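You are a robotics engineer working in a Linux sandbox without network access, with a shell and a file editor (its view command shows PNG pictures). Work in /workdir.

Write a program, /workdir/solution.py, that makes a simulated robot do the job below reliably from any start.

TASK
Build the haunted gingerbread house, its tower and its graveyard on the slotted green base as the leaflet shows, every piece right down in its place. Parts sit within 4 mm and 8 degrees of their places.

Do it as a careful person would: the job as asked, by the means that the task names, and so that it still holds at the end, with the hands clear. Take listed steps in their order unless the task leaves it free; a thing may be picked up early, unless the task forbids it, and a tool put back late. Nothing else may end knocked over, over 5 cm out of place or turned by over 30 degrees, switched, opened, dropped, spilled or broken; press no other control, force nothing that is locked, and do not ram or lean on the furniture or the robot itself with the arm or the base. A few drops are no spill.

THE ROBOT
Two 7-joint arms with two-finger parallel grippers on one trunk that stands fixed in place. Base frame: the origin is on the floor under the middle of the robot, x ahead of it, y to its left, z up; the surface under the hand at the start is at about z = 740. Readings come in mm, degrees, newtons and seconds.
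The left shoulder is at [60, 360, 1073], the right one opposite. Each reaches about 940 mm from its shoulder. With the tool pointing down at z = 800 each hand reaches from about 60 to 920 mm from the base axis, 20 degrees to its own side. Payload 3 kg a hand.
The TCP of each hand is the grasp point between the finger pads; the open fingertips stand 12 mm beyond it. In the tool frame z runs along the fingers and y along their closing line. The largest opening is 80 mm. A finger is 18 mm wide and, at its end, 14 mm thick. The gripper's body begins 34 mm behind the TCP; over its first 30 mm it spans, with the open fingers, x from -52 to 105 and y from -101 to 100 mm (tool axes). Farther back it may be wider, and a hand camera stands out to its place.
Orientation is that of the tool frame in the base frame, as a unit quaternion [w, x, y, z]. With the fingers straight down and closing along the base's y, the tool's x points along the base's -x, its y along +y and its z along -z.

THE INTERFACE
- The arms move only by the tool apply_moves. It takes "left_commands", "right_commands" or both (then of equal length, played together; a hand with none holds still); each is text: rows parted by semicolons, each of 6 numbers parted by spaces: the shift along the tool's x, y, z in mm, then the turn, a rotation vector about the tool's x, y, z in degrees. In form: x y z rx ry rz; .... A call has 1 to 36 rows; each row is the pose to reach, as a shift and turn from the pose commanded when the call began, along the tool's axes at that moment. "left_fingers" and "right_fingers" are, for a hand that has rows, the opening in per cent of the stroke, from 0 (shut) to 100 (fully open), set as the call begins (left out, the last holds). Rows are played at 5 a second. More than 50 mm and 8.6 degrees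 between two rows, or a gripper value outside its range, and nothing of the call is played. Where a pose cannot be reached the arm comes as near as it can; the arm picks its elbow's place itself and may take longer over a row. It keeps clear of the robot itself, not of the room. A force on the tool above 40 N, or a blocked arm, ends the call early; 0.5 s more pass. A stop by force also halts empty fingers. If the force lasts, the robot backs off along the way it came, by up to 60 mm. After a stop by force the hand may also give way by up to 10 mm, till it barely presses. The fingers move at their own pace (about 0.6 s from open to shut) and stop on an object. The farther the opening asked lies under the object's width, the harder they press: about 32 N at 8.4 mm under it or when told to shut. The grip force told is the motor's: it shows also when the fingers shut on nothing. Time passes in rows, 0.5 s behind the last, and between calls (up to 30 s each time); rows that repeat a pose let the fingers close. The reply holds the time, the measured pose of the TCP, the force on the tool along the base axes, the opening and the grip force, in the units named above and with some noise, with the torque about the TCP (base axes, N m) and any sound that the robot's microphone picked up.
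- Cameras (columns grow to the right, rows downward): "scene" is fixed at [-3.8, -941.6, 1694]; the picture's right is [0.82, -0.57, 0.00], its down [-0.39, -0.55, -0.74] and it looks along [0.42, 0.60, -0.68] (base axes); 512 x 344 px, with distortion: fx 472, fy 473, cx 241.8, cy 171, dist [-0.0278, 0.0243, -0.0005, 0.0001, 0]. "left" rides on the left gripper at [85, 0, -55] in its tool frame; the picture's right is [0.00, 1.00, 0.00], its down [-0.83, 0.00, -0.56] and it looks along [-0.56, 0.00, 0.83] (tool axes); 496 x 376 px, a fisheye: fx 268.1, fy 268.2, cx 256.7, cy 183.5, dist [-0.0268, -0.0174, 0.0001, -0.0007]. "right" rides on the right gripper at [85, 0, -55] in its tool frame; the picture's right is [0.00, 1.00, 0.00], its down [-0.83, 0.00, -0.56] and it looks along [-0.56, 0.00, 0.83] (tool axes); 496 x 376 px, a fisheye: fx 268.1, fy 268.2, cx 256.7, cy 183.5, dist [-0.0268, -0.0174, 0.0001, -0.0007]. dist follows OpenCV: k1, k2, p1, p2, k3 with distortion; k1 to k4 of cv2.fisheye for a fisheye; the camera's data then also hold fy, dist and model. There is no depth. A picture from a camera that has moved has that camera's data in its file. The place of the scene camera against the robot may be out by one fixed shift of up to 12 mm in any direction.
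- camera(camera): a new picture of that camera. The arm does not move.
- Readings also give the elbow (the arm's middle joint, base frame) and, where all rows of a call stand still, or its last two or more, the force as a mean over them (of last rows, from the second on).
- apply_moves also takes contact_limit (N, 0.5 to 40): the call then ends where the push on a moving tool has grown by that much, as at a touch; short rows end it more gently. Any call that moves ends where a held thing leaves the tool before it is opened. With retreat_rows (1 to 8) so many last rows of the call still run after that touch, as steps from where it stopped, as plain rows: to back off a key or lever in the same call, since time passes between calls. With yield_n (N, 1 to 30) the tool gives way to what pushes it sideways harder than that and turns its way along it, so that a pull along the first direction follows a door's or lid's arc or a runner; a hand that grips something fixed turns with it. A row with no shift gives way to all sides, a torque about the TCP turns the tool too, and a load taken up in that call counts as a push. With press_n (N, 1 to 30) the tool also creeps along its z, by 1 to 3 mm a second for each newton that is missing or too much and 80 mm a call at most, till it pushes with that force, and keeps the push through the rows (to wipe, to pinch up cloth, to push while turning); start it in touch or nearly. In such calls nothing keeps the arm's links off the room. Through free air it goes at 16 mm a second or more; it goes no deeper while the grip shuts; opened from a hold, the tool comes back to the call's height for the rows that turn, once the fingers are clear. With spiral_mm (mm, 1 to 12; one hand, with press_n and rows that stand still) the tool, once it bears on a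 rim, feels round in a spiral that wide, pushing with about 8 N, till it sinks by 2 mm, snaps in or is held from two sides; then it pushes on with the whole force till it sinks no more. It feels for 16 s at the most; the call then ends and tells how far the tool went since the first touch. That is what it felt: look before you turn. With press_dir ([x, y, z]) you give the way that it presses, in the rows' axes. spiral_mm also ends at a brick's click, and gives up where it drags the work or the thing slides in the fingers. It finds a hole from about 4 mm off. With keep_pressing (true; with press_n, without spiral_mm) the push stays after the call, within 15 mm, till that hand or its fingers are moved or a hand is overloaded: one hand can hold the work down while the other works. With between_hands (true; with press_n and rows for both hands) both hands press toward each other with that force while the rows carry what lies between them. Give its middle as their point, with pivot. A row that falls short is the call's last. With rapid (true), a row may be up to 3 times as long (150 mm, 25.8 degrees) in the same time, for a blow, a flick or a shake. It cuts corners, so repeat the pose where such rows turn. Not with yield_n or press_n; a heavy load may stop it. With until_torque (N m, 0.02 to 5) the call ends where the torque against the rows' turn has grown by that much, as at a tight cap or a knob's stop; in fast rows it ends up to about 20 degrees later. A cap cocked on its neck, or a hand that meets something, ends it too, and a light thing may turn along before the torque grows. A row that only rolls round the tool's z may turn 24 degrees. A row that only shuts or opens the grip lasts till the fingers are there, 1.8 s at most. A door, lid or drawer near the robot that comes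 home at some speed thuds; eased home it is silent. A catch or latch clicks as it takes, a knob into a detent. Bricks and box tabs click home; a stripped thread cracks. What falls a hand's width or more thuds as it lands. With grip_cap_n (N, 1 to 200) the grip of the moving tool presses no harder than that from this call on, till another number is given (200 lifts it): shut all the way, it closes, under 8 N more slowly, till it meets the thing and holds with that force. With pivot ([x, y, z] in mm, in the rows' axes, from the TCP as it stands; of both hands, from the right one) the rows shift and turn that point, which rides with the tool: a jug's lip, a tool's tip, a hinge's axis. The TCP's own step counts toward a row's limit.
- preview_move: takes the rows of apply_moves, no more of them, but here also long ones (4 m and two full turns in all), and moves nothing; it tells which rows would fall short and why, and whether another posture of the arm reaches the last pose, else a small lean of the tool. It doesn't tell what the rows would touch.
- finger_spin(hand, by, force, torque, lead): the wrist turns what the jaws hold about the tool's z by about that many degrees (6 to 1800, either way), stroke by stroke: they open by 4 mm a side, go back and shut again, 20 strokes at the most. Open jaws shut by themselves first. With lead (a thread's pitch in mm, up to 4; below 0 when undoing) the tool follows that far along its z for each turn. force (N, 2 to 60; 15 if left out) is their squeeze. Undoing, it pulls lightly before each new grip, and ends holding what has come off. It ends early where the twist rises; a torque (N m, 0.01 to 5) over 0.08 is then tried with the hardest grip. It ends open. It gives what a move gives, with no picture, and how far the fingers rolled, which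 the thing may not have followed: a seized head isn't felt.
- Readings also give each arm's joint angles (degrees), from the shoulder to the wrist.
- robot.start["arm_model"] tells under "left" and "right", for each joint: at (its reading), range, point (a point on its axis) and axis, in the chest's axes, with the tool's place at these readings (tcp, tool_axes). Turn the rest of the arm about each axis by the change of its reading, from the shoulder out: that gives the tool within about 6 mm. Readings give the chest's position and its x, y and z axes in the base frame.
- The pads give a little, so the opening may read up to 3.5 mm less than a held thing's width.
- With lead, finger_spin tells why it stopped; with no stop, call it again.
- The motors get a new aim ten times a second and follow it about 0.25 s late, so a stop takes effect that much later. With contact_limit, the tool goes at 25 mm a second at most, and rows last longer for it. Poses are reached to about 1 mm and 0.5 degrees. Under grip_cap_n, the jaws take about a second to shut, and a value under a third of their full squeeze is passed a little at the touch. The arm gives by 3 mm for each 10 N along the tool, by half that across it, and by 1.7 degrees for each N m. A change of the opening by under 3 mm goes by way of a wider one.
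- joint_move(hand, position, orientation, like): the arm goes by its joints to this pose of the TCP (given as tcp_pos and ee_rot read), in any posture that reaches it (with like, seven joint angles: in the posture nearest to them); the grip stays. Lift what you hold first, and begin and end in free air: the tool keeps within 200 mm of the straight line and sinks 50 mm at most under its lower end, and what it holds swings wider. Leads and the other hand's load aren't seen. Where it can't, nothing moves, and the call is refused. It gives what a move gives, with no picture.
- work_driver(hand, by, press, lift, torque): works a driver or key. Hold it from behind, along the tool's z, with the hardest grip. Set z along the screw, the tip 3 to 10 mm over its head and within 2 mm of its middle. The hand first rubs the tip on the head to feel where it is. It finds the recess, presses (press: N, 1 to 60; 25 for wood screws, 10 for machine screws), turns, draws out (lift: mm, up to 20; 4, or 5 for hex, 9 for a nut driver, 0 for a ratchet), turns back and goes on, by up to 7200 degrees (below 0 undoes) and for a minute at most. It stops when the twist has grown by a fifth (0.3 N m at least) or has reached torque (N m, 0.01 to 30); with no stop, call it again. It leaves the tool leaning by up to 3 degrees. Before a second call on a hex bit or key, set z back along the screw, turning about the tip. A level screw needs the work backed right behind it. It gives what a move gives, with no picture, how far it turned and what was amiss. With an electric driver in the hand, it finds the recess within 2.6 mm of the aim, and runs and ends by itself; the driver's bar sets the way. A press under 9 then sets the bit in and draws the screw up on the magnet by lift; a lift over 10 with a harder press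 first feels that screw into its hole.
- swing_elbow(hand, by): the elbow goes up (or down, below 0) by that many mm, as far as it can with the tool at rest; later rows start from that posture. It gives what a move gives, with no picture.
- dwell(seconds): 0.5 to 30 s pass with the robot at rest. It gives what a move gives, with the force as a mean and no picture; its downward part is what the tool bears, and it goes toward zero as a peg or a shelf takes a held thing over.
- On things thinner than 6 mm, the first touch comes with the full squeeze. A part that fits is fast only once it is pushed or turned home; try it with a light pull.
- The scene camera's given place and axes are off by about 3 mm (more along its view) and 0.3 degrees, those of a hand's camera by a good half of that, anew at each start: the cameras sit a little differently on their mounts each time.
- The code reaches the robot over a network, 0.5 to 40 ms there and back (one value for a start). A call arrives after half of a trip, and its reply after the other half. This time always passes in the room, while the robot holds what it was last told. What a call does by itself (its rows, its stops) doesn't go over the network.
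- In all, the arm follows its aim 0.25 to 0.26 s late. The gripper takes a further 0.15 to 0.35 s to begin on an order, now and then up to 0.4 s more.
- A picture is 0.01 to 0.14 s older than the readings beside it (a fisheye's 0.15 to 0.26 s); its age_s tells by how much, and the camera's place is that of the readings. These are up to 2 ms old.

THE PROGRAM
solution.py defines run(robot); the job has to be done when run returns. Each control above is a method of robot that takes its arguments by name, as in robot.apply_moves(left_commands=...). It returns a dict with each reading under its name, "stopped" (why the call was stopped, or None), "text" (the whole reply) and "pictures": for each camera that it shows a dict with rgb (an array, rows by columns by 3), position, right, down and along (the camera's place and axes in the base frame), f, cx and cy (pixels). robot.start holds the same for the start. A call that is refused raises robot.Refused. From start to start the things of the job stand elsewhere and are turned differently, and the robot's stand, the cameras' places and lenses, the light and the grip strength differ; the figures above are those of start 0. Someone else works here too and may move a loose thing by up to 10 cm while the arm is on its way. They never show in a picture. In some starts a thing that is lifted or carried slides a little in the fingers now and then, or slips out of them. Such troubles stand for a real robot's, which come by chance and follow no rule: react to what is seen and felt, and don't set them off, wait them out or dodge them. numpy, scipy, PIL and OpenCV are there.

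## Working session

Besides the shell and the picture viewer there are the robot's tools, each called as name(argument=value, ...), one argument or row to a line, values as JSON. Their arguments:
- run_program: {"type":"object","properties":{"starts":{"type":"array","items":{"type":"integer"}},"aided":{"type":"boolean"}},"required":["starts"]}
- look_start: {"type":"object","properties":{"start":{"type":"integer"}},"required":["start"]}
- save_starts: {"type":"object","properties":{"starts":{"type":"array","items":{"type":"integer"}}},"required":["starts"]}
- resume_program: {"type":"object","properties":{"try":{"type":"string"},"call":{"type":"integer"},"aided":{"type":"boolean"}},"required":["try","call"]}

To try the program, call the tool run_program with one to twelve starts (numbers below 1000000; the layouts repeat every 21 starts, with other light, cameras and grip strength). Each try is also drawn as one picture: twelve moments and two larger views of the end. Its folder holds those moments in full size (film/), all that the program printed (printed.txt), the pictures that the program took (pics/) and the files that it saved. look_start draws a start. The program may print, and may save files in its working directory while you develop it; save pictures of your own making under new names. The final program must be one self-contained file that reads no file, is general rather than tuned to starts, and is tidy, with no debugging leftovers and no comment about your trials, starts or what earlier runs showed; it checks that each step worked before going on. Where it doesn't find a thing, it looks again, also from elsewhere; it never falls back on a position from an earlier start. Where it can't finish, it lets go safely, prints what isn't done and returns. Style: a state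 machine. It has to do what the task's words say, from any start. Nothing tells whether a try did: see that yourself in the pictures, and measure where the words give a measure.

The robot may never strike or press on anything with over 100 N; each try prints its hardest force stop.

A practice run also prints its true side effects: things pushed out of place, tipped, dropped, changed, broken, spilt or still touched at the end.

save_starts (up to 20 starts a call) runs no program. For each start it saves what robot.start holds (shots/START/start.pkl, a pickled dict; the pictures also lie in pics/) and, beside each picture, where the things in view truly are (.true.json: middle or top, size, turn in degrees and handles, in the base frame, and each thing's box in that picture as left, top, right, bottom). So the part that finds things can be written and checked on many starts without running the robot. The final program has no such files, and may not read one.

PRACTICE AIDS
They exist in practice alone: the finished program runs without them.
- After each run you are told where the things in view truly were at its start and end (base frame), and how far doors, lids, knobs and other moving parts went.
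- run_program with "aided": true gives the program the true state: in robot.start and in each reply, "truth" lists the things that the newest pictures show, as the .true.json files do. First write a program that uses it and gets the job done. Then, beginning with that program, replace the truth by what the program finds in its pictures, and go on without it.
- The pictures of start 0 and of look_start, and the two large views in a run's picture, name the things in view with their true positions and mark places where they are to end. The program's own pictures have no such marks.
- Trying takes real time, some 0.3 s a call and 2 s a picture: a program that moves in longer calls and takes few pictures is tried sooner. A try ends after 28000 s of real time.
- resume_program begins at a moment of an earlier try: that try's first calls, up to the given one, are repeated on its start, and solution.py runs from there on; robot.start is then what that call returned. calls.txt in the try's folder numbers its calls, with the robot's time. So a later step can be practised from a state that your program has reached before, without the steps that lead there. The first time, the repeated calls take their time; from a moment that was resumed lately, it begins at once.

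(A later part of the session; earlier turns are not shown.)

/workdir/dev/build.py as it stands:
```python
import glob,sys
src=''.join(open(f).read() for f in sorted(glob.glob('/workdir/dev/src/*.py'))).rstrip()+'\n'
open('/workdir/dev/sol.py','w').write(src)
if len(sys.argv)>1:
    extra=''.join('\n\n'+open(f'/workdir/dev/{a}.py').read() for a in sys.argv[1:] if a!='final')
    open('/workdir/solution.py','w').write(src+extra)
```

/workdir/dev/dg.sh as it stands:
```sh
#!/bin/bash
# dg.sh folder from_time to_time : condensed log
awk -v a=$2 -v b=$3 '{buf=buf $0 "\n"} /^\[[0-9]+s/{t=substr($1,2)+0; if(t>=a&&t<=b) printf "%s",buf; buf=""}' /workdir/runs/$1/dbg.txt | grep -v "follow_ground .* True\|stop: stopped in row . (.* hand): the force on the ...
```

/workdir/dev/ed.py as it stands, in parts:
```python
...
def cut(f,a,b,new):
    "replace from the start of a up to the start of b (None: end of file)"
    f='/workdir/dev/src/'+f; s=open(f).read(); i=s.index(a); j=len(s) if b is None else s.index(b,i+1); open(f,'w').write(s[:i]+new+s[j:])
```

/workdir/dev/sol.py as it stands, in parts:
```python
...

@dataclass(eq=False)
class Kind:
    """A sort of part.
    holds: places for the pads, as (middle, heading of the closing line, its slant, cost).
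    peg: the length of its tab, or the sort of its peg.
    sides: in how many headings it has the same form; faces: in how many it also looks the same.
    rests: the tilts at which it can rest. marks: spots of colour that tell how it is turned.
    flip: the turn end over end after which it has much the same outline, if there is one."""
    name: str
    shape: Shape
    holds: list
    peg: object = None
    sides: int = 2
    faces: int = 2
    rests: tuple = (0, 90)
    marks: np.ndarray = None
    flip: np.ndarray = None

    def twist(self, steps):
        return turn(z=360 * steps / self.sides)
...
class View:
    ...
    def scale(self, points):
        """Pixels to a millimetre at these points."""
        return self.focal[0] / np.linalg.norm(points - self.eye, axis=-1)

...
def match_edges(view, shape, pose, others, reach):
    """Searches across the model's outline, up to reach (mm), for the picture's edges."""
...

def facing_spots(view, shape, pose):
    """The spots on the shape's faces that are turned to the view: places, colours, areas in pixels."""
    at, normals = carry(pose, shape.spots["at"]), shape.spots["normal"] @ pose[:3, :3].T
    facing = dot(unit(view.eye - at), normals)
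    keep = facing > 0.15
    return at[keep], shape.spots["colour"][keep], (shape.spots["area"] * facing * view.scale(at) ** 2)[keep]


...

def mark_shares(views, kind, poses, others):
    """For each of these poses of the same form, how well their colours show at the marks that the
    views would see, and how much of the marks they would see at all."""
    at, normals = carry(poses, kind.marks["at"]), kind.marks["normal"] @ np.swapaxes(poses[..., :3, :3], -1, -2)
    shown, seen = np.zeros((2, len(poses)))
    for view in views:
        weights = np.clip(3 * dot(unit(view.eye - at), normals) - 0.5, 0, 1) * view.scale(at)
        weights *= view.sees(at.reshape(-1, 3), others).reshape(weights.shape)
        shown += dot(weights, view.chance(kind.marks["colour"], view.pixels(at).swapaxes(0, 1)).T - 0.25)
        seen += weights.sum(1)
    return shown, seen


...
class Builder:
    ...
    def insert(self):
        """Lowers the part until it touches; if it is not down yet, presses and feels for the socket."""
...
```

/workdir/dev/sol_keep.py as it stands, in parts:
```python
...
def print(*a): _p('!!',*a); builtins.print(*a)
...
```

```bash
cd /workdir/dev; ./dg.sh 029_start150 0 900 150
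```

```text
[301s c162 p1] draw
measure_seat side wall p2 True [0.2,15.8,0,-0.6,-0.3,-178.9] e0.69 n661 w0.82 
[312s c164 p2] check
[312s c164 p2] plan side wall right cost 7.4 w61 lean 0 -> base side wall step 2
confirm side wall p3 True [-0.1,1.0,-0.9,0.3,-0.1,0.1] e0.78 n801 w1.09 
[323s c173 p3] pick
[332s c179 p4] draw
measure_seat side wall p5 True [-0.8,-2.7,-0.5,-0.3,0.3,2.9] e0.76 n815 w1.00 
[343s c181 p5] check
[343s c181 p5] plan side wall right cost 7.4 w61 lean 0 -> base side wall step 2
confirm side wall p6 True [0.0,0.2,-0.9,0.3,0.2,-0.2] e0.77 n798 w1.03 
[353s c189 p6] pick
[362s c195 p7] draw
measure_seat side wall p8 True [-0.7,-2.1,-0.7,0,0.4,1.9] e0.72 n825 w0.87 
[373s c197 p8] check
[373s c197 p8] plan side wall left cost 7.4 w61 lean 0 -> base side wall step 2
confirm side wall p9 True [0.3,-1.7,-1.0,0,0,-0.4] e0.83 n801 w1.07 
[395s c209 p9] pick
[404s c215 p10] draw
measure_seat side wall p11 True [0.3,0.8,-0.4,0.9,-0.1,2.9] e0.81 n802 w1.03 
[415s c217 p11] check
[415s c217 p11] plan side wall left cost 7.4 w61 lean 0 -> base side wall step 2
confirm side wall p12 True [0,0,-1.2,0.6,0,-0.7] e0.80 n809 w1.04 
[426s c226 p12] pick
[435s c232 p13] draw
measure_seat side wall p14 True [-0.2,0.4,-0.5,-0.3,-0.5,3.8] e0.81 n797 w1.06 
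[446s c234 p14] check
[446s c234 p14] plan side wall left cost 7.4 w61 lean 0 -> base side wall step 2
confirm side wall p15 True [0,-0.3,-1.2,0.3,-0.1,-0.7] e0.81 n809 w1.06 
[457s c243 p15] pick
[467s c249 p16] draw
measure_seat side wall p17 True [-0.5,1.1,0,-0.4,0.1,4.1] e0.82 n802 w1.08 
[478s c251 p17] check
[478s c251 p17] plan side wall left cost 7.4 w61 lean 0 -> base side wall step 2
confirm side wall p18 True [-0.1,0,-1.3,0.4,-0.1,-0.5] e0.80 n815 w1.06 
[488s c260 p18] pick
[500s c266 p19] draw
measure_seat side wall p20 True [0.2,0.8,-0.5,-0.4,0,1.8] e0.80 n797 w1.04 
[510s c268 p20] check
[510s c268 p20] plan side wall left cost 7.4 w61 lean 0 -> base side wall step 2
confirm side wall p21 True [-0.1,0,-1.0,0,-0.1,-0.6] e0.82 n813 w1.08 
[522s c278 p21] pick
[536s c285 p22] draw
measure_seat side wall p23 True [-0.4,0.8,0.2,0.5,0,4.7] e0.79 n824 w1.05 
[546s c287 p23] check
[546s c287 p23] plan side wall right cost 7.4 w61 lean 0 -> base side wall step 2
confirm side wall p24 True [-0.2,1.3,-0.8,-0.3,0,-0.8] e0.76 n829 w1.03 
[565s c296 p24] pick
[584s c303 p25] draw
measure_seat side wall p26 True [-1.1,-0.9,0.1,0.1,-0.2,2.1] e0.77 n812 w1.07 
[594s c305 p26] check
[594s c305 p26] plan side wall right cost 7.4 w61 lean 0 -> base side wall step 2
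confirm side wall p27 True [-0.1,0,-0.9,-0.5,-0.1,-0.5] e0.77 n800 w1.09 
[603s c312 p27] pick
[626s c320 p28] draw
confirm roof p37 True [-1.5,-1.1,-0.4,0,0.5,0.1] e0.73 n810 w0.97 
confirm spire p37 True [0.7,0.3,0,0,0.1,0.0] e0.80 n669 w1.07 
confirm wide drum p37 True [0.6,0.1,0,0,0,-1.5] e0.72 n779 w1.00 faced 61.2
confirm slim drum p37 True [0,-1.0,0.7,1.3,0.4,0.2] e0.65 n352 w0.92 faced 21.8
confirm chimney p37 True [-0.1,-0.2,0.2,-0.2,0.2,-0.0] e0.77 n303 w0.97 
confirm pumpkin p37 True [0.1,0.1,-0.1,-0.1,0,0.0] e0.78 n215 w1.05 faced 1.3
confirm window gable p37 True [-0.1,-0.2,0.1,0,0.1,-0.0] e0.52 n2168 w0.82 
confirm door gable p37 True [0.2,-0.1,0,0.1,0.1,-0.1] e0.55 n2270 w0.87 
confirm side wall p37 True [-0.3,-0.1,0,0,0.1,-0.2] e0.48 n879 w0.77 
confirm side wall p37 True [-0.5,-2.9,0.7,1.0,0.2,0.6] e0.54 n2165 w0.82 
confirm tree p37 True [0.0,-0.3,-0.5,-0.2,0.1,-0.1] e0.78 n894 w0.90 
confirm fence p37 True [-0.3,-0.2,0,-0.2,0,0.0] e0.64 n522 w0.70 
confirm fence p37 True [0.0,-0.1,0,0.1,0,0.1] e0.66 n966 w0.90 
confirm gravestone p37 True [0.2,-0.1,-0.1,0.1,0,0.1] e0.82 n392 w0.99 
confirm gravestone p37 True [0.1,0,-0.1,0.3,0,0.0] e0.80 n326 w0.96 
confirm gravestone p37 True [0.3,-0.1,-0.1,0.3,0,0.5] e0.77 n240 w0.89 
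confirm ghost p37 True [-0.2,0,1.0,0.3,0,-0.0] e0.51 n269 w0.77 faced 1.9
[694s c350 p37] survey
[694s c350 p37] plan side wall right cost 0.0 w7 lean 0 -> base side wall step 2
confirm side wall p38 True [0.3,-0.4,0,-0.4,0,-0.1] e0.60 n791 w0.91 
[728s c360 p38] pick
measure_load side wall p40 True [0,-0.3,0.9,-0.1,0.1,0.0] e0.63 n1065  
[736s c366 p40] carry
release [0.1,-0.5,0,0.4,0.1,0.2] F [-1.0,-0.1,0.5] gap 6.5 lean 1
[747s c374 p40] insert
measure_seat side wall p42 True [-0.3,0.2,0,-0.1,-0.2,-0.2] e0.58 n942 w0.86 
[748s c377 p42] check
[748s c377 p42] plan side wall left cost 1.3 w7 lean 30 -> base side wall step 2
confirm side wall p43 True [-0.4,0.1,0,0,0,-0.7] e0.48 n611 w0.79 
[763s c385 p43] pick
measure_load side wall p45 True [-5.3,1.2,-1.8,0,0.7,-0.1] e0.53 n946  
[779s c393 p45] carry
stop: None F [-2.4,1.1,9.3] press []
release [-0.2,-0.4,-1.6,-0.2,-0.1,-0.1] F [-2.4,1.1,9.3] gap 6.5 lean 31
[789s c399 p45] insert
measure_seat side wall p47 True [0,-0.1,0.9,0.1,0.1,-1.3] e0.50 n959 w0.81 
[790s c402 p47] check
```

```bash
cd /workdir/dev; cp -r src src_029; python build.py; cat > unused.py <<'EOF'
import ast,re,collections
s=open('/workdir/dev/sol.py').read(); t=ast.parse(s)
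names=collections.Counter(re.findall(r'[A-Za-z_]\w*',re.sub(r'""".*?"""|#.*','',s,flags=re.S*0)))
defs=set()
for n in ast.walk(t):
    if isinstance(n,(ast.FunctionDef,ast.ClassDef)): defs.add(n.name)
    if isinstance(n,ast.Name) and isinstance(n.ctx,ast.Store): defs.add(n.id)
    if isinstance(n,ast.alias): defs.add(n.asname or n.name)
    if isinstance(n,ast.arg): defs.add(n.arg)
use=collections.Counter()
for n in ast.walk(t):
    if isinstance(n,ast.Name) and isinstance(n.ctx,ast.Load): use[n.id]+=1
    if isinstance(n,ast.Attribute) and isinstance(n.ctx,ast.Load): use[n.attr]+=1
print('unused',sorted(d for d in defs if not use[d]))
for f in ast.walk(t):
    if isinstance(f,ast.FunctionDef):
        st={n.id for n in ast.walk(f) if isinstance(n,ast.Name) and isinstance(n.ctx,ast.Store)}|{a.arg for a in f.args.args}
        ld={n.id for n in ast.walk(f) if isinstance(n,ast.Name) and isinstance(n.ctx,ast.Load)}
        if st-ld-{'_','self'}: print(f.name,st-ld)
L=s.splitlines(); print(len(L),'lines',collections.Counter((len(l)>120)+(len(l)>130) for l in L),max(map(len,L)))
EOF
python unused.py; grep -n "\.inside" sol.py; awk 'length>125{print FILENAME": "FNR": "$0}' src/*.py
```

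```text
unused ['_', 'check', 'draw', 'find', 'finish', 'hand_over', 'insert', 'inspect', 'lift', 'pick', 'plan', 'recover']
2836 lines Counter({0: 2768, 1: 63, 2: 5}) 137
src/20_kit.py: 112:     holds = face_holds((0, 68, 0), (0, 75, 0.2), (0, 58, 0.2)) + middle_holds(ALONG, (81, 0.7), (55, 0.5), (47, 0.5), (18, 0.6), (-2, 1))
src/20_kit.py: 141:     return Kind("spire", Shape(solids), middle_holds(ACROSS, (7, 0), (11, 0.1), (1, 0.8)), "round", ROUND, ROUND, (0, 31, 116))
src/20_kit.py: 235: # The part of the table that is searched and the drop before it, in the bench's frame, and what the leaflet covers, in its own.
src/30_arm.py: 21: FOREARM_BALLS = np.array([(0, 0, 62), (0, 78, 64), (70, 75, 52), (100, 0, 52), (140, 62, 52), (200, 22, 68), (280, 0, 72)], float)
src/30_arm.py: 102:         axes @ (middles + outward * width / 2).T, axes @ carry(tools, middles + outward * widths[:, None, None] / 2).swapaxes(1, 2),
src/40_world.py: 170:             heights = cv2.dilate(heights, cv2.getStructuringElement(cv2.MORPH_CROSS if margin % 2 else cv2.MORPH_RECT, (3, 3)))
src/40_world.py: 246:     return np.array([taking_costs(kind, *grasp) + cost / 2 for *grasp, cost in zip(grasps.tools[0], grasps.widths, grasps.costs)])
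src/40_world.py: 253:     cost = np.where(lean < 86, np.tile(grasps.costs, sides) / 2 + (lean / 55) ** 2 + (np.maximum(0, lean - 62) / 10) ** 2, np.inf)
src/45_plan.py: 91:         """Given what each grasp (by hand, side and number) costs from then on, the same if the other hand first takes over."""
src/45_plan.py: 92:         return np.array([[(passing_costs(self.part.kind) + np.roll(taken, -side, 0)).min((1, 2)) for side in range(len(taken))]
src/45_plan.py: 97:         return self.pick_leg(self.passed(costs) + [here.pick_cost for here in self.start], Place(0, self.part.name, None, "air"))
src/45_plan.py: 178:             end = stances(self.terrain, self.arms[last.hand], self.held, shift(z=rise) @ self.world.goal(place), place.socket)
src/45_plan.py: 192:         costs = (MEETINGS[:, 2, 3] - MEETINGS[:, 1, 3]) / 60 + 3 * (world.floor(carry(poses, shape.middle[None])[:, 0]) == BASE_Z)
src/45_plan.py: 212:                 leg = replace(last, cost=costs[side, number] + self.HANDOVER + self.part.stopovers, twist=0, grasp=self.grasp,
src/45_plan.py: 215:                 return replace(leg, next=replace(leg, hand=taker, grasp=grasp, width=width, joints=postures[taker, STAND_OFF],
src/50_body.py: 121:             postures, strain = arm.solve(np.array([shift(*way) @ tool for way in DETOURS]), np.tile(joints, (len(DETOURS), 1)))
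src/50_body.py: 174:         """Takes the arm along a route, and sets its fingers where they first have room. Returns why it was stopped, if it was."""
src/60_view.py: 109:         levels = np.concatenate([features[..., 2][mask] - PALETTE[colour][0][2] for mask, colour in zip(near, (BLUE, GREEN))])
src/60_view.py: 124:         ridge = cv2.dilate(cv2.morphologyEx(np.log(self.rgb[..., 2] + 8), cv2.MORPH_TOPHAT, np.ones((9, 9))), np.ones((3, 3)))
src/70_search.py: 43:                      for heading, tilt, roll in product(range(0, 360, 30), range(0, 181, 30), rolls) if tilt % 180 or not roll])
src/70_search.py: 126:             lines = view.pixels(np.stack([corners - ways, corners + ways], 1))[dot(unit(corners - view.eye), view.pose[:3, 2]) > 0.5]
src/70_search.py: 149:         shares = [cv2.GaussianBlur((total / (sums[0] + 0.5)) ** 1.5, (0, 0), 0.4 * self.size / MAP_STEP) for total in sums[1:]]
src/70_search.py: 153:             share -= 0.8 * np.max([np.minimum(np.roll(share, way, (0, 1)), np.roll(share, -way, (0, 1))) for way in ways], axis=0)
src/70_search.py: 197:         rounds = ((6, 1), (4, 0.5), (3, 0.25), (3, 0.12)) if nudges is SLIDING else ((16, 1), (10, 0.5), (8, 0.4), (6, 0.25), (6, 0.12))
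src/70_search.py: 230:             guess, reaches = Guess(self.thing, pose, pose, (0.8, 0.8, 0.3, 1, 0.5, 30 * turning / kind.shape.radius)), (3, 2, 1.5)
src/80_eyes.py: 149:             stops = [shift(side * (x + aside), y - abs(aside), z) @ turn(z=90 + side * heading) for x, y, z, heading in SURVEY_STOPS]
src/80_eyes.py: 166:         found = Search(views, self.world, part).near(part.kind.seatings(part.pose) if part.seated else [part.pose], part.seated)
src/90_builder.py: 159:             body.slide(hand, shift(*(world.base.pose @ over_slot - part.pose)[:2, 3]) @ body.tool(hand), 5, contact_limit=TOUCH)
src/90_builder.py: 196:         leg = last.place.on != "air" and ways.leg(last.place, None, heading_costs(last.part) if last.place is due else last.later)
```

```bash
cd /workdir/dev; cat > /tmp/e2.py <<'EOF'
import sys; sys.path.insert(0,'/workdir/dev')
from ed import *
cut('60_view.py','def facing_spots(','def mark_shares(','''@dataclass
class Verdict:
    """How well pictures bear out a pose: the share of the outline that lies on clear edges, the share of
    the surroundings that have its colour too, and the length of outline seen (pixels)."""
    edges: float
    around: float
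    seen: float


def judge(views, shape, pose, others):
    sums = np.zeros(3)
    for view in views:
        found = match_edges(view, shape, pose, others, 1.5)
        close = 1 / (1 + (found.offset / np.maximum(0.8, 0.7 * view.scale(found.at))) ** 4)
        sums += np.array([np.minimum(1, found.clarity / 0.45) * close, found.beyond, np.ones(len(close))]) @ found.length
    return Verdict(*(sums[:2] / max(sums[2], 1e-6)), sums[2])


''')
EOF
python /tmp/e2.py; python build.py hooks; export OMP_NUM_THREADS=1; python /tmp/d1.py | head -4; grep -n "facing_spots\|Verdict(" sol.py
```

```text
0 True guess [777.1 -55.7] 3 fit [788.7 -55.1] 3.4 true  [788.0, -55.0, 760.0], 4.0, drift [-0.5 -0.4  0.9 -0.   0.2  0.1] 0.6s
1 True guess [758.4 -66.7] 3 fit [770.6 -66. ] 3.7 true  [770.0, -66.0, 760.0], 4.0, drift [-0.5 -0.5  1.1  0.   0.3  0.1] 0.5s
2 True guess [740.1 -76.4] -1 fit [753.  -76.7] -0.4 true  [753.0, -77.0, 760.0], 0.0, drift [-0.6 -0.5  1.   0.   0.2  0.1] 0.5s
3 True guess [731.9 -81.1] -5 fit [746.6 -82.4] -3.6 true  [747.0, -83.0, 760.0], -3.0 drift [-1.  -0.8  0.7 -0.1  0.2  0.3] 0.5s
1846:    return Verdict(*(sums[:2] / max(sums[2], 1e-6)), sums[2])
```

run_program(
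  starts=[226,229,210,211,212,215,216,217,219],
)

```text
start 226: the program ran to its end; ended at 1749 s after 926 calls; force stops 0; side effects: none; picture: runs/030_start226/film.png
truly, at the start (base frame, mm): slotted garden base middle [786.0, 111.0, 760.0], turned 1.0 degrees; door gable middle [740.0, 273.0, 813.0], turned -90.0 degrees; window gable middle [830.0, 273.0, 813.0], turned -90.0 degrees; side wall middle [685.0, 273.0, 789.0], turned -90.0 degrees; side wall middle [740.0, 378.0, 789.0], turned -90.0 degrees; biscuit tree middle [830.0, 378.0, 805.0], turned -90.0 degrees; fence middle [630.0, 273.0, 775.0], turned -90.0 degrees; fence middle [685.0, 378.0, 775.0], turned -90.0 degrees; gravestone middle [618.0, -137.0, 778.0], turned -90.0 degrees; gravestone middle [618.0, -195.0, 778.0], turned -90.0 degrees; gravestone middle [618.0, -253.0, 778.0], turned -90.0 degrees; chocolate roof middle [872.0, -248.0, 783.0], turned 167.0 degrees; chimney middle [667.0, -386.0, 750.0], turned -108.0 degrees; wide tower drum middle [817.0, -130.0, 783.0], turned -25.0 degrees; slim tower drum middle [770.0, -67.0, 768.0], turned 165.0 degrees; spire middle [566.0, -173.0, 781.0], turned -112.0 degrees
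truly, at the end (base frame, mm): slotted garden base middle [699.0, 59.0, 760.0], turned -89.0 degrees; door gable middle [693.0, 84.0, 817.0], turned -89.0 degrees; side wall middle [729.0, 42.0, 793.0], turned -179.0 degrees; side wall middle [728.0, 126.0, 793.0], turned 1.0 degrees; biscuit tree middle [737.0, 170.0, 809.0], turned -90.0 degrees; fence middle [623.0, -13.0, 779.0], turned 91.0 degrees; fence middle [621.0, 148.0, 779.0], turned 91.0 degrees; gravestone middle [664.0, -50.0, 782.0], turned -89.0 degrees; gravestone middle [663.0, 26.0, 782.0], turned 91.0 degrees; gravestone middle [663.0, -12.0, 782.0], turned -90.0 degrees; chocolate roof middle [728.0, 85.0, 858.0], turned -89.0 degrees; chimney middle [728.0, 85.0, 903.0], turned -90.0 degrees; wide tower drum middle [742.0, -13.0, 790.0], turned -179.0 degrees; slim tower drum middle [742.0, -14.0, 836.0], turned 91.0 degrees; spire middle [742.0, -13.0, 880.0], turned -133.0 degrees; meringue ghost middle [664.0, 166.0, 784.0], turned -86.0 degrees
pick: the fingers met something at the slim drum
sim 1749 s, real 2298 s, cpu 368 s, mem 452 MB

start 229: the program ran to its end; ended at 1118 s after 587 calls; force stops 0; side effects: none; picture: runs/030_start229/film.png
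truly, at the start (base frame, mm): slotted garden base middle [710.0, -34.0, 760.0], turned -16.0 degrees; door gable middle [740.0, 173.0, 813.0], turned -90.0 degrees; window gable middle [830.0, 173.0, 813.0], turned -90.0 degrees; side wall middle [685.0, 173.0, 789.0], turned -90.0 degrees; side wall middle [740.0, 278.0, 789.0], turned -90.0 degrees; biscuit tree middle [830.0, 278.0, 805.0], turned -90.0 degrees; fence middle [630.0, 173.0, 775.0], turned -90.0 degrees; fence middle [685.0, 278.0, 775.0], turned -90.0 degrees; gravestone middle [618.0, -237.0, 778.0], turned -90.0 degrees; gravestone middle [618.0, -295.0, 778.0], turned -90.0 degrees; gravestone middle [618.0, -353.0, 778.0], turned -90.0 degrees; chocolate roof middle [858.0, -321.0, 788.0], turned 28.0 degrees; chimney middle [846.0, -189.0, 769.0], turned 33.0 degrees; wide tower drum middle [772.0, -477.0, 760.0], turned 176.0 degrees; slim tower drum middle [541.0, -297.0, 765.0], turned 142.0 degrees; spire middle [692.0, -468.0, 769.0], turned -106.0 degrees
truly, at the end (base frame, mm): slotted garden base middle [701.0, -42.0, 760.0], turned -90.0 degrees; door gable middle [696.0, -17.0, 817.0], turned -90.0 degrees; window gable middle [765.0, -17.0, 817.0], turned -90.0 degrees; side wall middle [731.0, -58.0, 793.0], turned 0.0 degrees; side wall middle [730.0, 24.0, 793.0], turned 0.0 degrees; biscuit tree middle [830.0, 278.0, 805.0], turned -90.0 degrees; fence middle [630.0, 173.0, 775.0], turned -90.0 degrees; fence middle [685.0, 278.0, 775.0], turned -90.0 degrees; gravestone middle [618.0, -237.0, 778.0], turned -90.0 degrees; gravestone middle [618.0, -295.0, 778.0], turned -90.0 degrees; gravestone middle [618.0, -353.0, 778.0], turned -90.0 degrees; chocolate roof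 middle [730.0, -17.0, 858.0], turned 90.0 degrees; chimney middle [785.0, -230.0, 762.0], turned 33.0 degrees; wide tower drum middle [743.0, -114.0, 790.0], turned 89.0 degrees; slim tower drum middle [744.0, -114.0, 836.0], turned -90.0 degrees; spire middle [743.0, -114.0, 880.0], turned 21.0 degrees
not done: step 6, chimney
not done: step 7, pumpkin
not done: step 7, ghost
not done: step 7, tree
not done: step 8, gravestone
not done: step 8, gravestone
not done: step 8, gravestone
not done: step 9, fence
not done: step 9, fence
sim 1118 s, real 1560 s, cpu 247 s, mem 447 MB

start 210: the program ran to its end; ended at 1151 s after 634 calls; force stops 0; side effects: none; picture: runs/030_start210/film.png
truly, at the start (base frame, mm): slotted garden base middle [630.0, -92.0, 760.0], turned -90.0 degrees; door gable middle [640.0, 123.0, 813.0], turned -90.0 degrees; window gable middle [730.0, 123.0, 813.0], turned -90.0 degrees; side wall middle [585.0, 123.0, 789.0], turned -90.0 degrees; side wall middle [640.0, 228.0, 789.0], turned -90.0 degrees; biscuit tree middle [730.0, 228.0, 805.0], turned -90.0 degrees; fence middle [530.0, 123.0, 775.0], turned -90.0 degrees; fence middle [585.0, 228.0, 775.0], turned -90.0 degrees; gravestone middle [518.0, -287.0, 778.0], turned -90.0 degrees; gravestone middle [518.0, -345.0, 778.0], turned -90.0 degrees; gravestone middle [518.0, -403.0, 778.0], turned -90.0 degrees; chocolate roof middle [752.0, -343.0, 788.0], turned -58.0 degrees; chimney middle [602.0, -516.0, 757.0], turned -123.0 degrees; wide tower drum middle [474.0, -88.0, 783.0], turned -145.0 degrees; slim tower drum middle [526.0, -528.0, 756.0], turned -1.0 degrees; spire middle [499.0, -231.0, 781.0], turned 82.0 degrees
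truly, at the end (base frame, mm): slotted garden base middle [630.0, -92.0, 760.0], turned -90.0 degrees; door gable middle [625.0, -67.0, 817.0], turned -90.0 degrees; window gable middle [695.0, -67.0, 817.0], turned -90.0 degrees; side wall middle [660.0, -108.0, 793.0], turned 0.0 degrees; biscuit tree middle [670.0, 18.0, 809.0], turned -90.0 degrees; fence middle [554.0, -162.0, 779.0], turned -90.0 degrees; fence middle [554.0, -2.0, 779.0], turned 90.0 degrees; gravestone middle [594.0, -124.0, 782.0], turned -90.0 degrees; gravestone middle [594.0, -200.0, 782.0], turned 90.0 degrees; gravestone middle [594.0, -161.0, 782.0], turned -89.0 degrees; chocolate roof middle [661.0, -67.0, 858.0], turned 90.0 degrees; chimney middle [661.0, -68.0, 903.0], turned 0.0 degrees; wide tower drum middle [672.0, -163.0, 790.0], turned -1.0 degrees; slim tower drum middle [673.0, -163.0, 836.0], turned 89.0 degrees; spire middle [673.0, -162.0, 880.0], turned 79.0 degrees; meringue ghost middle [597.0, 16.0, 784.0], turned -93.0 degrees
sim 1151 s, real 1616 s, cpu 182 s, mem 375 MB

start 211: the program ran to its end; ended at 1169 s after 644 calls; force stops 0; side effects: none; picture: runs/030_start211/film.png
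truly, at the start (base frame, mm): slotted garden base middle [580.0, 58.0, 760.0], turned -90.0 degrees; door gable middle [590.0, 273.0, 813.0], turned -90.0 degrees; window gable middle [680.0, 273.0, 813.0], turned -90.0 degrees; side wall middle [535.0, 273.0, 789.0], turned -90.0 degrees; side wall middle [590.0, 378.0, 789.0], turned -90.0 degrees; biscuit tree middle [680.0, 378.0, 805.0], turned -90.0 degrees; fence middle [480.0, 273.0, 775.0], turned -90.0 degrees; fence middle [535.0, 378.0, 775.0], turned -90.0 degrees; gravestone middle [468.0, -137.0, 778.0], turned -90.0 degrees; gravestone middle [468.0, -195.0, 778.0], turned -90.0 degrees; gravestone middle [468.0, -253.0, 778.0], turned -90.0 degrees; chocolate roof middle [715.0, -279.0, 788.0], turned 114.0 degrees; chimney middle [442.0, -327.0, 769.0], turned -36.0 degrees; wide tower drum middle [536.0, -368.0, 760.0], turned -167.0 degrees; slim tower drum middle [650.0, -165.0, 777.0], turned 95.0 degrees; spire middle [418.0, -132.0, 781.0], turned 53.0 degrees
truly, at the end (base frame, mm): slotted garden base middle [580.0, 58.0, 760.0], turned -90.0 degrees; door gable middle [575.0, 83.0, 817.0], turned -90.0 degrees; window gable middle [645.0, 83.0, 817.0], turned 90.0 degrees; side wall middle [610.0, 42.0, 793.0], turned 1.0 degrees; side wall middle [610.0, 124.0, 793.0], turned 180.0 degrees; biscuit tree middle [620.0, 168.0, 809.0], turned -90.0 degrees; fence middle [504.0, 149.0, 779.0], turned -90.0 degrees; fence middle [504.0, -11.0, 779.0], turned -90.0 degrees; gravestone middle [544.0, -49.0, 782.0], turned -91.0 degrees; gravestone middle [545.0, -12.0, 782.0], turned -90.0 degrees; gravestone middle [544.0, 26.0, 782.0], turned 90.0 degrees; chocolate roof middle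 [608.0, 83.0, 858.0], turned -90.0 degrees; chimney middle [608.0, 83.0, 903.0], turned -90.0 degrees; wide tower drum middle [622.0, -14.0, 790.0], turned 105.0 degrees; slim tower drum middle [622.0, -14.0, 836.0], turned 89.0 degrees; spire middle [622.0, -14.0, 880.0], turned 36.0 degrees
carry: the left arm was stopped on its way: stopped in row 7 (left hand): the held thing left the tool; the commanded pose is now the measured one
sim 1169 s, real 1607 s, cpu 191 s, mem 394 MB

start 212: the program ran to its end; ended at 1074 s after 613 calls; force stops 0; side effects: none; picture: runs/030_start212/film.png
truly, at the start (base frame, mm): slotted garden base middle [630.0, -42.0, 760.0], turned -90.0 degrees; door gable middle [640.0, 173.0, 813.0], turned -90.0 degrees; window gable middle [730.0, 173.0, 813.0], turned -90.0 degrees; side wall middle [585.0, 173.0, 789.0], turned -90.0 degrees; side wall middle [640.0, 278.0, 789.0], turned -90.0 degrees; biscuit tree middle [730.0, 278.0, 805.0], turned -90.0 degrees; fence middle [530.0, 173.0, 775.0], turned -90.0 degrees; fence middle [585.0, 278.0, 775.0], turned -90.0 degrees; gravestone middle [518.0, -237.0, 778.0], turned -90.0 degrees; gravestone middle [518.0, -295.0, 778.0], turned -90.0 degrees; gravestone middle [518.0, -353.0, 778.0], turned -90.0 degrees; chocolate roof middle [790.0, -348.0, 788.0], turned -97.0 degrees; chimney middle [779.0, -211.0, 769.0], turned -140.0 degrees; wide tower drum middle [479.0, -64.0, 783.0], turned 141.0 degrees; slim tower drum middle [720.0, -497.0, 756.0], turned -165.0 degrees; spire middle [767.0, -115.0, 781.0], turned 62.0 degrees
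truly, at the end (base frame, mm): slotted garden base middle [631.0, -42.0, 760.0], turned -90.0 degrees; door gable middle [626.0, -17.0, 817.0], turned -90.0 degrees; side wall middle [661.0, -58.0, 793.0], turned 0.0 degrees; biscuit tree middle [672.0, 68.0, 809.0], turned -90.0 degrees; fence middle [555.0, 48.0, 779.0], turned 90.0 degrees; fence middle [554.0, -112.0, 779.0], turned -90.0 degrees; gravestone middle [594.0, -149.0, 782.0], turned 90.0 degrees; gravestone middle [594.0, -74.0, 782.0], turned -90.0 degrees; gravestone middle [594.0, -112.0, 782.0], turned -90.0 degrees; chocolate roof middle [662.0, -17.0, 858.0], turned -90.0 degrees; chimney middle [662.0, -17.0, 903.0], turned -90.0 degrees; wide tower drum middle [673.0, -114.0, 790.0], turned -92.0 degrees; slim tower drum middle [673.0, -113.0, 836.0], turned -1.0 degrees; spire middle [672.0, -113.0, 880.0], turned -33.0 degrees; meringue ghost middle [597.0, 66.0, 784.0], turned -87.0 degrees; sugar pumpkin middle [591.0, 24.0, 778.0], turned 10.0 degrees
insert: the window gable stopped 6 mm short
sim 1074 s, real 1437 s, cpu 144 s, mem 379 MB

start 215: the program ran to its end; ended at 1035 s after 604 calls; force stops 0; side effects: none; picture: runs/030_start215/film.png
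truly, at the start (base frame, mm): slotted garden base middle [630.0, 58.0, 760.0], turned -90.0 degrees; door gable middle [640.0, 273.0, 813.0], turned -90.0 degrees; window gable middle [730.0, 273.0, 813.0], turned -90.0 degrees; side wall middle [585.0, 273.0, 789.0], turned -90.0 degrees; side wall middle [640.0, 378.0, 789.0], turned -90.0 degrees; biscuit tree middle [730.0, 378.0, 805.0], turned -90.0 degrees; fence middle [530.0, 273.0, 775.0], turned -90.0 degrees; fence middle [585.0, 378.0, 775.0], turned -90.0 degrees; gravestone middle [518.0, -137.0, 778.0], turned -90.0 degrees; gravestone middle [518.0, -195.0, 778.0], turned -90.0 degrees; gravestone middle [518.0, -253.0, 778.0], turned -90.0 degrees; chocolate roof middle [757.0, -186.0, 783.0], turned 180.0 degrees; chimney middle [513.0, -354.0, 757.0], turned -50.0 degrees; wide tower drum middle [496.0, 41.0, 783.0], turned -131.0 degrees; slim tower drum middle [763.0, 34.0, 777.0], turned 13.0 degrees; spire middle [692.0, -358.0, 767.0], turned -51.0 degrees
truly, at the end (base frame, mm): slotted garden base middle [630.0, 58.0, 760.0], turned -90.0 degrees; door gable middle [625.0, 82.0, 817.0], turned -90.0 degrees; window gable middle [695.0, 82.0, 817.0], turned -90.0 degrees; side wall middle [660.0, 41.0, 793.0], turned 0.0 degrees; biscuit tree middle [670.0, 169.0, 809.0], turned 90.0 degrees; fence middle [555.0, 149.0, 779.0], turned -90.0 degrees; fence middle [554.0, -12.0, 779.0], turned -90.0 degrees; gravestone middle [594.0, -50.0, 782.0], turned -90.0 degrees; gravestone middle [594.0, -11.0, 782.0], turned -91.0 degrees; gravestone middle [594.0, 26.0, 782.0], turned 90.0 degrees; chocolate roof middle [660.0, 82.0, 858.0], turned -90.0 degrees; chimney middle [660.0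, 83.0, 903.0], turned -180.0 degrees; wide tower drum middle [672.0, -13.0, 790.0], turned -90.0 degrees; slim tower drum middle [673.0, -14.0, 836.0], turned -88.0 degrees; spire middle [673.0, -14.0, 880.0], turned -84.0 degrees; meringue ghost middle [596.0, 166.0, 784.0], turned -92.0 degrees
sim 1035 s, real 1417 s, cpu 141 s, mem 370 MB

start 216: the program ran to its end; ended at 1272 s after 720 calls; force stops 0; side effects: none; picture: runs/030_start216/film.png
truly, at the start (base frame, mm): slotted garden base middle [630.0, 108.0, 760.0], turned -90.0 degrees; door gable middle [640.0, 323.0, 813.0], turned -90.0 degrees; window gable middle [730.0, 323.0, 813.0], turned -90.0 degrees; side wall middle [585.0, 323.0, 789.0], turned -90.0 degrees; side wall middle [640.0, 428.0, 789.0], turned -90.0 degrees; biscuit tree middle [730.0, 428.0, 805.0], turned -90.0 degrees; fence middle [530.0, 323.0, 775.0], turned -90.0 degrees; fence middle [585.0, 428.0, 775.0], turned -90.0 degrees; gravestone middle [518.0, -87.0, 778.0], turned -90.0 degrees; gravestone middle [518.0, -145.0, 778.0], turned -90.0 degrees; gravestone middle [518.0, -203.0, 778.0], turned -90.0 degrees; chocolate roof middle [805.0, -215.0, 787.0], turned -118.0 degrees; chimney middle [769.0, -46.0, 769.0], turned -113.0 degrees; wide tower drum middle [497.0, -12.0, 783.0], turned 30.0 degrees; slim tower drum middle [764.0, 12.0, 777.0], turned -56.0 degrees; spire middle [692.0, -144.0, 779.0], turned 136.0 degrees
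truly, at the end (base frame, mm): slotted garden base middle [630.0, 108.0, 760.0], turned -90.0 degrees; door gable middle [625.0, 133.0, 817.0], turned -90.0 degrees; side wall middle [660.0, 91.0, 793.0], turned 0.0 degrees; side wall middle [660.0, 174.0, 793.0], turned -180.0 degrees; biscuit tree middle [669.0, 218.0, 809.0], turned -90.0 degrees; fence middle [554.0, 37.0, 779.0], turned -90.0 degrees; fence middle [554.0, 198.0, 779.0], turned 90.0 degrees; gravestone middle [594.0, 0.0, 782.0], turned -90.0 degrees; gravestone middle [594.0, 75.0, 782.0], turned 90.0 degrees; gravestone middle [594.0, 38.0, 782.0], turned -90.0 degrees; chocolate roof middle [660.0, 133.0, 858.0], turned -90.0 degrees; chimney middle [660.0, 133.0, 903.0], turned -90.0 degrees; wide tower drum middle [671.0, 37.0, 790.0], turned -92.0 degrees; slim tower drum middle [671.0, 37.0, 836.0], turned -89.0 degrees; spire middle [671.0, 37.0, 880.0], turned -173.0 degrees; meringue ghost middle [596.0, 216.0, 784.0], turned -86.0 degrees
insert: the window gable stopped 5 mm short
insert: the door gable stopped 7 mm short
sim 1272 s, real 1675 s, cpu 173 s, mem 393 MB

start 217: the program ran to its end; ended at 1070 s after 596 calls; force stops 0; side effects: none; picture: runs/030_start217/film.png
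truly, at the start (base frame, mm): slotted garden base middle [630.0, 58.0, 760.0], turned -90.0 degrees; door gable middle [640.0, 273.0, 813.0], turned -90.0 degrees; window gable middle [730.0, 273.0, 813.0], turned -90.0 degrees; side wall middle [585.0, 273.0, 789.0], turned -90.0 degrees; side wall middle [640.0, 378.0, 789.0], turned -90.0 degrees; biscuit tree middle [730.0, 378.0, 805.0], turned -90.0 degrees; fence middle [530.0, 273.0, 775.0], turned -90.0 degrees; fence middle [585.0, 378.0, 775.0], turned -90.0 degrees; gravestone middle [518.0, -137.0, 778.0], turned -90.0 degrees; gravestone middle [518.0, -195.0, 778.0], turned -90.0 degrees; gravestone middle [518.0, -253.0, 778.0], turned -90.0 degrees; chocolate roof middle [786.0, -127.0, 788.0], turned -95.0 degrees; chimney middle [473.0, -89.0, 769.0], turned 151.0 degrees; wide tower drum middle [499.0, -331.0, 783.0], turned -47.0 degrees; slim tower drum middle [696.0, -273.0, 777.0], turned -176.0 degrees; spire middle [790.0, -278.0, 781.0], turned 33.0 degrees
truly, at the end (base frame, mm): slotted garden base middle [630.0, 58.0, 760.0], turned -90.0 degrees; door gable middle [625.0, 83.0, 817.0], turned -90.0 degrees; window gable middle [695.0, 83.0, 817.0], turned -90.0 degrees; side wall middle [660.0, 42.0, 793.0], turned 0.0 degrees; side wall middle [660.0, 124.0, 793.0], turned 180.0 degrees; biscuit tree middle [670.0, 169.0, 809.0], turned 90.0 degrees; fence middle [554.0, 149.0, 779.0], turned -90.0 degrees; fence middle [554.0, -12.0, 779.0], turned -90.0 degrees; gravestone middle [594.0, -50.0, 782.0], turned -90.0 degrees; gravestone middle [595.0, -12.0, 782.0], turned -90.0 degrees; gravestone middle [594.0, 27.0, 782.0], turned 90.0 degrees; chocolate roof middle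 [660.0, 83.0, 858.0], turned 90.0 degrees; chimney middle [660.0, 83.0, 903.0], turned 180.0 degrees; wide tower drum middle [672.0, -13.0, 790.0], turned -88.0 degrees; slim tower drum middle [672.0, -14.0, 836.0], turned 178.0 degrees; spire middle [672.0, -13.0, 880.0], turned 40.0 degrees
sim 1070 s, real 1416 s, cpu 153 s, mem 376 MB

start 219: the program ran to its end; ended at 1027 s after 469 calls; force stops 0; side effects: hh turret on the floor; picture: runs/030_start219/film.png
truly, at the start (base frame, mm): slotted garden base middle [730.0, -42.0, 760.0], turned -90.0 degrees; door gable middle [740.0, 173.0, 813.0], turned -90.0 degrees; window gable middle [830.0, 173.0, 813.0], turned -90.0 degrees; side wall middle [685.0, 173.0, 789.0], turned -90.0 degrees; side wall middle [740.0, 278.0, 789.0], turned -90.0 degrees; biscuit tree middle [830.0, 278.0, 805.0], turned -90.0 degrees; fence middle [630.0, 173.0, 775.0], turned -90.0 degrees; fence middle [685.0, 278.0, 775.0], turned -90.0 degrees; gravestone middle [618.0, -237.0, 778.0], turned -90.0 degrees; gravestone middle [618.0, -295.0, 778.0], turned -90.0 degrees; gravestone middle [618.0, -353.0, 778.0], turned -90.0 degrees; chocolate roof middle [847.0, -301.0, 788.0], turned -96.0 degrees; chimney middle [735.0, -468.0, 757.0], turned 44.0 degrees; wide tower drum middle [863.0, 50.0, 783.0], turned 33.0 degrees; slim tower drum middle [601.0, -95.0, 777.0], turned -79.0 degrees; spire middle [571.0, -269.0, 781.0], turned -78.0 degrees
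truly, at the end (base frame, mm): slotted garden base middle [730.0, -42.0, 760.0], turned -90.0 degrees; door gable middle [725.0, -17.0, 817.0], turned -90.0 degrees; window gable middle [795.0, -16.0, 817.0], turned -90.0 degrees; side wall middle [760.0, -58.0, 793.0], turned 0.0 degrees; side wall middle [760.0, 25.0, 793.0], turned 0.0 degrees; biscuit tree middle [830.0, 278.0, 805.0], turned -90.0 degrees; fence middle [630.0, 173.0, 775.0], turned -90.0 degrees; fence middle [685.0, 278.0, 775.0], turned -90.0 degrees; gravestone middle [618.0, -237.0, 778.0], turned -90.0 degrees; gravestone middle [618.0, -295.0, 778.0], turned -90.0 degrees; gravestone middle [618.0, -353.0, 778.0], turned -90.0 degrees; chocolate roof middle [761.0, -16.0, 858.0], turned -90.0 degrees; chimney middle [735.0, -468.0, 757.0], turned 44.0 degrees; wide tower drum middle [772.0, -113.0, 790.0], turned -178.0 degrees; slim tower drum middle [507.0, 581.0, 16.0], turned -134.0 degrees; spire middle [571.0, -269.0, 781.0], turned -78.0 degrees
carry: the right arm was stopped on its way: stopped in row 3 (right hand): the held thing left the tool; the commanded pose is now the measured one
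carry: the right arm was stopped on its way: stopped in row 8 (right hand): the held thing left the tool; the commanded pose is now the measured one
not done: step 5, slim drum
not done: step 6, spire
not done: step 6, chimney
not done: step 7, pumpkin
not done: step 7, ghost
not done: step 7, tree
not done: step 8, gravestone
not done: step 8, gravestone
not done: step 8, gravestone
not done: step 9, fence
not done: step 9, fence
sim 1027 s, real 1449 s, cpu 333 s, mem 359 MB
```

```bash
cd /workdir/dev; echo 229; grep -n "chimney" ../runs/030_start229/dbg.txt | cut -c1-170 | head -30; echo 219; ./dg.sh 030_start219 480 800 160 | grep -v "^confirm" | head -70
```

```text
229
20:    search chimney p11 True ([846.2, -189.3, 761.6], 0, False) e0.73 n444 w0.87 
27:    search chimney p16 True ([846.1, -189.3, 761.5], 0, False) e0.79 n598 w0.99 
111:    confirm chimney p54 True [0.4, -0.3, 0.2, -0.0, 0.0, -0.1] e0.68 n695 w0.84 
232:[876s c475 p94 cpu0.8] plan chimney right cost 0.9 w22 lean 10 -> roof chimney step 6
233:    confirm chimney p95 False [0.0, -0.0, 0.0, 0.0, -0.0, 0.0] e0.09 n231 w-0.11 
235:    search chimney p97 True ([792.1, -227.1, 760.9], 84, False) e0.85 n249 w0.82 
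236:    search chimney p98 True ([792.0, -226.9, 761.0], 84, False) e0.85 n482 w0.92 
242:    confirm chimney p108 True [-0.6, -0.0, 1.2, 0.1, 0.9, 0.7] e0.87 n567 w0.96 
256:    confirm chimney p117 True [-0.4, -0.1, 0.1, -0.1, 0.1, -0.8] e0.89 n469 w0.97 
270:    confirm chimney p127 True [0.9, 0.0, -0.9, 0.2, -0.2, -0.3] e0.88 n515 w0.94 
282:!! not done: step 6, chimney
291:final [('side wall', [730.0, 24.0, 792.0]), ('side wall', [731.0, -58.0, 792.0]), ('window gable', [765.0, -17.0, 816.0]), ('door gable', [696.0, -18.0, 816.0]), ('ro
219
search roof p51 True ([849.9,-300.0,752.5],0,False) e0.88 n732 w1.17 
search roof p52 True ([849.5,-300.3,752.5],0,False) e0.89 n1326 w1.19 
[480s c234 p52] find
[480s c234 p52] plan roof right cost 0.1 w22 lean 10 -> base roof step 4
[493s c241 p53] pick
stop: row 8 (right hand): the held thing left the tool; the comma F [-0.2,1.6,1.2]  []
[497s c243 p53] carry
!! carry: the right arm was stopped on its way: row 8 (right hand): the held thing left the tool; the commanded pose is now the measured one
[499s c245 p53] recover
search roof p55 True ([842.4,-239.4,760.9],9,False) e0.91 n881 w1.21 
search roof p56 True ([842.1,-239.4,761.0],9,False) e0.90 n1444 w1.19 
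[522s c255 p56] find
[522s c255 p56] plan roof right cost 0.2 w22 lean 9 -> base roof step 4
[542s c263 p57] pick
measure_load roof p59 True [-0.2,-1.1,-0.5,0,0.4,-0.3] e0.95 n1079  
[554s c271 p59] carry
release [-0.6,0.8,0.3,0.1,0.5,0.1] F [-0.2,-0.7,-0.5] gap 21.9 lean 0
[565s c279 p59] insert
measure_seat roof p61 True [-0.2,0.2,-0.2,0.1,-0.1,-0.0] e0.86 n1014 w1.24 
[566s c282 p61] check
[566s c282 p61] plan wide drum left cost 7.0 w40 lean 45 -> bench pumpkin step 0
[596s c292 p62] pick
measure_load wide drum p64 True [-0.3,-1.2,-1.0,-0.7,0.4,2.9] e0.70 n376  faced 4.7
[624s c302 p64] carry
release [-1.0,0,0.7,0.2,0.4,0.1] F [0.2,-0.5,0.1] gap 38.8 lean 44
[634s c310 p64] insert
measure_seat wide drum p66 True [0.5,-0.1,-1.0,-0.7,-0.6,-4.6] e0.86 n379 w1.24 faced 10.5
[635s c313 p66] check
[635s c313 p66] plan wide drum right cost 0.1 w40 lean 1 -> base wide drum step 5
[658s c322 p67] pick
measure_load wide drum p69 True [0.7,-0.4,0,-0.2,0.2,-3.0] e0.72 n436  faced 44.2
[673s c330 p69] carry
release [-0.2,0.2,0.1,0,0,-0.1] F [0.3,0.3,0.2] gap 39.8 lean 0
[683s c338 p69] insert
measure_seat wide drum p71 True [0.2,-0.7,0,0.5,0.1,3.1] e0.79 n380 w1.14 faced 35.5
[684s c341 p71] check
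[684s c341 p71] plan
search slim drum p81 False None e0.19 n530 w-0.02 
[758s c376 p81] survey
```

```bash
cd /workdir/runs; grep -h -B8 -A12 "mm short" 030_start212/dbg.txt 030_start216/dbg.txt | grep -v follow_ground | cut -c1-170
```

```text
[262s c128 p30 cpu0.0] lift
    measure_load window gable p32 True [-2.8, -1.5, -0.5, -0.7, 1.8, -0.6] e0.71 n1666  
[273s c135 p32 cpu1.6] carry
      stop: stopped in row 6 (left hand): the force on the tool changed by as much F [-0.2, 0.1, -0.3]  []
      stop: None F [-1.1, 1.4, 8.2] press []
      stop: None F [-1.0, 0.4, 8.2] spiral [[-1.8, 1.5, -1.7]]
[299s c144 p32 cpu0.0] insert
!! insert: the window gable stopped 6 mm short
[300s c145 p32 cpu0.0] recover
    measure_load window gable p34 True [7.8, 0.2, 1.8, 0.1, -5.3, -0.3] e0.69 n1502  
[312s c152 p34 cpu1.9] carry
      stop: stopped in row 9 (left hand): the force on the tool changed by as much F [0.0, -1.0, 0.0]  []
    release [1.7, -0.3, 1.8, -0.4, -0.2, -0.1] F [0.0, -1.0, 0.0] gap 6.8 lean 3
[322s c160 p34 cpu0.0] insert
    measure_seat window gable p36 True [-1.1, -0.7, -1.7, -0.1, 0.3, 0.2] e0.72 n911 w1.08 
[323s c163 p36 cpu0.6] check
[323s c163 p36 cpu1.0] plan door gable left cost 0.0 w7 lean 0 -> base door gable step 3
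    confirm door gable p37 True [-0.1, 0.4, 0.0, 0.4, 0.1, -0.3] e0.65 n645 w1.02 
--
[313s c145 p34 cpu0.0] lift
    measure_load window gable p36 True [-3.0, -0.6, -0.4, -0.1, 1.7, 0.1] e0.69 n1416  
[324s c151 p36 cpu1.9] carry
      stop: stopped in row 6 (left hand): the force on the tool changed by as much F [-0.2, 0.3, 0.7]  []
      stop: None F [-1.7, 3.4, 9.6] press []
      stop: None F [-4.5, 6.3, 10.0] spiral [[3.8, 3.2, -3.3]]
[351s c160 p36 cpu0.0] insert
!! insert: the window gable stopped 5 mm short
[352s c161 p36 cpu0.0] recover
    measure_load window gable p38 True [10.2, -0.5, 2.0, -0.2, -6.8, -0.1] e0.70 n1307  
[373s c172 p38 cpu3.7] carry
      stop: stopped in row 9 (left hand): the force on the tool changed by as much F [1.0, -1.0, -0.5]  []
    release [0.1, 0.4, 0.7, 0.4, -0.0, 0.4] F [1.0, -1.0, -0.5] gap 6.5 lean 6
[384s c180 p38 cpu0.0] insert
    measure_seat window gable p40 True [0.4, -1.9, -0.5, -1.3, 0.1, -1.0] e0.74 n905 w1.10 
[385s c183 p40 cpu0.5] check
[385s c183 p40 cpu0.9] plan door gable left cost 0.0 w7 lean 0 -> base door gable step 3
    confirm door gable p41 True [-0.0, 0.3, 0.0, 0.4, -0.0, -0.1] e0.71 n668 w1.09 
--
[403s c196 p41 cpu0.0] lift
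    measure_load door gable p43 True [-2.6, -0.9, -0.4, -0.2, 1.4, 0.1] e0.71 n1341  
[414s c203 p43 cpu1.6] carry
      stop: stopped in row 5 (left hand): the force on the tool changed by as much F [0.2, 0.3, -0.5]  []
      stop: None F [-0.7, 1.4, 7.9] press []
      stop: None F [-1.0, 3.9, 7.7] spiral [[1.2, -4.7, -1.4]]
[441s c212 p43 cpu0.0] insert
!! insert: the door gable stopped 7 mm short
[442s c213 p43 cpu0.0] recover
    measure_load door gable p45 True [8.5, -0.1, 1.6, -0.1, -5.3, -0.1] e0.72 n1385  
[456s c220 p45 cpu1.5] carry
      stop: stopped in row 8 (left hand): the force on the tool changed by as much F [1.0, 0.2, -0.5]  []
    release [-0.0, 0.5, 0.5, 0.2, -0.2, 0.0] F [1.0, 0.2, -0.5] gap 6.4 lean 4
[467s c228 p45 cpu0.0] insert
    measure_seat door gable p47 True [-0.1, -0.4, -0.3, -0.3, 0.2, -0.1] e0.65 n1084 w0.96 
[468s c231 p47 cpu0.4] check
[468s c231 p47 cpu0.5] plan roof right cost 0.2 w22 lean 5 -> base roof step 4
    confirm roof p48 True [0.7, 0.1, 0.5, 0.6, 0.0, -0.2] e0.95 n593 w1.19 
```

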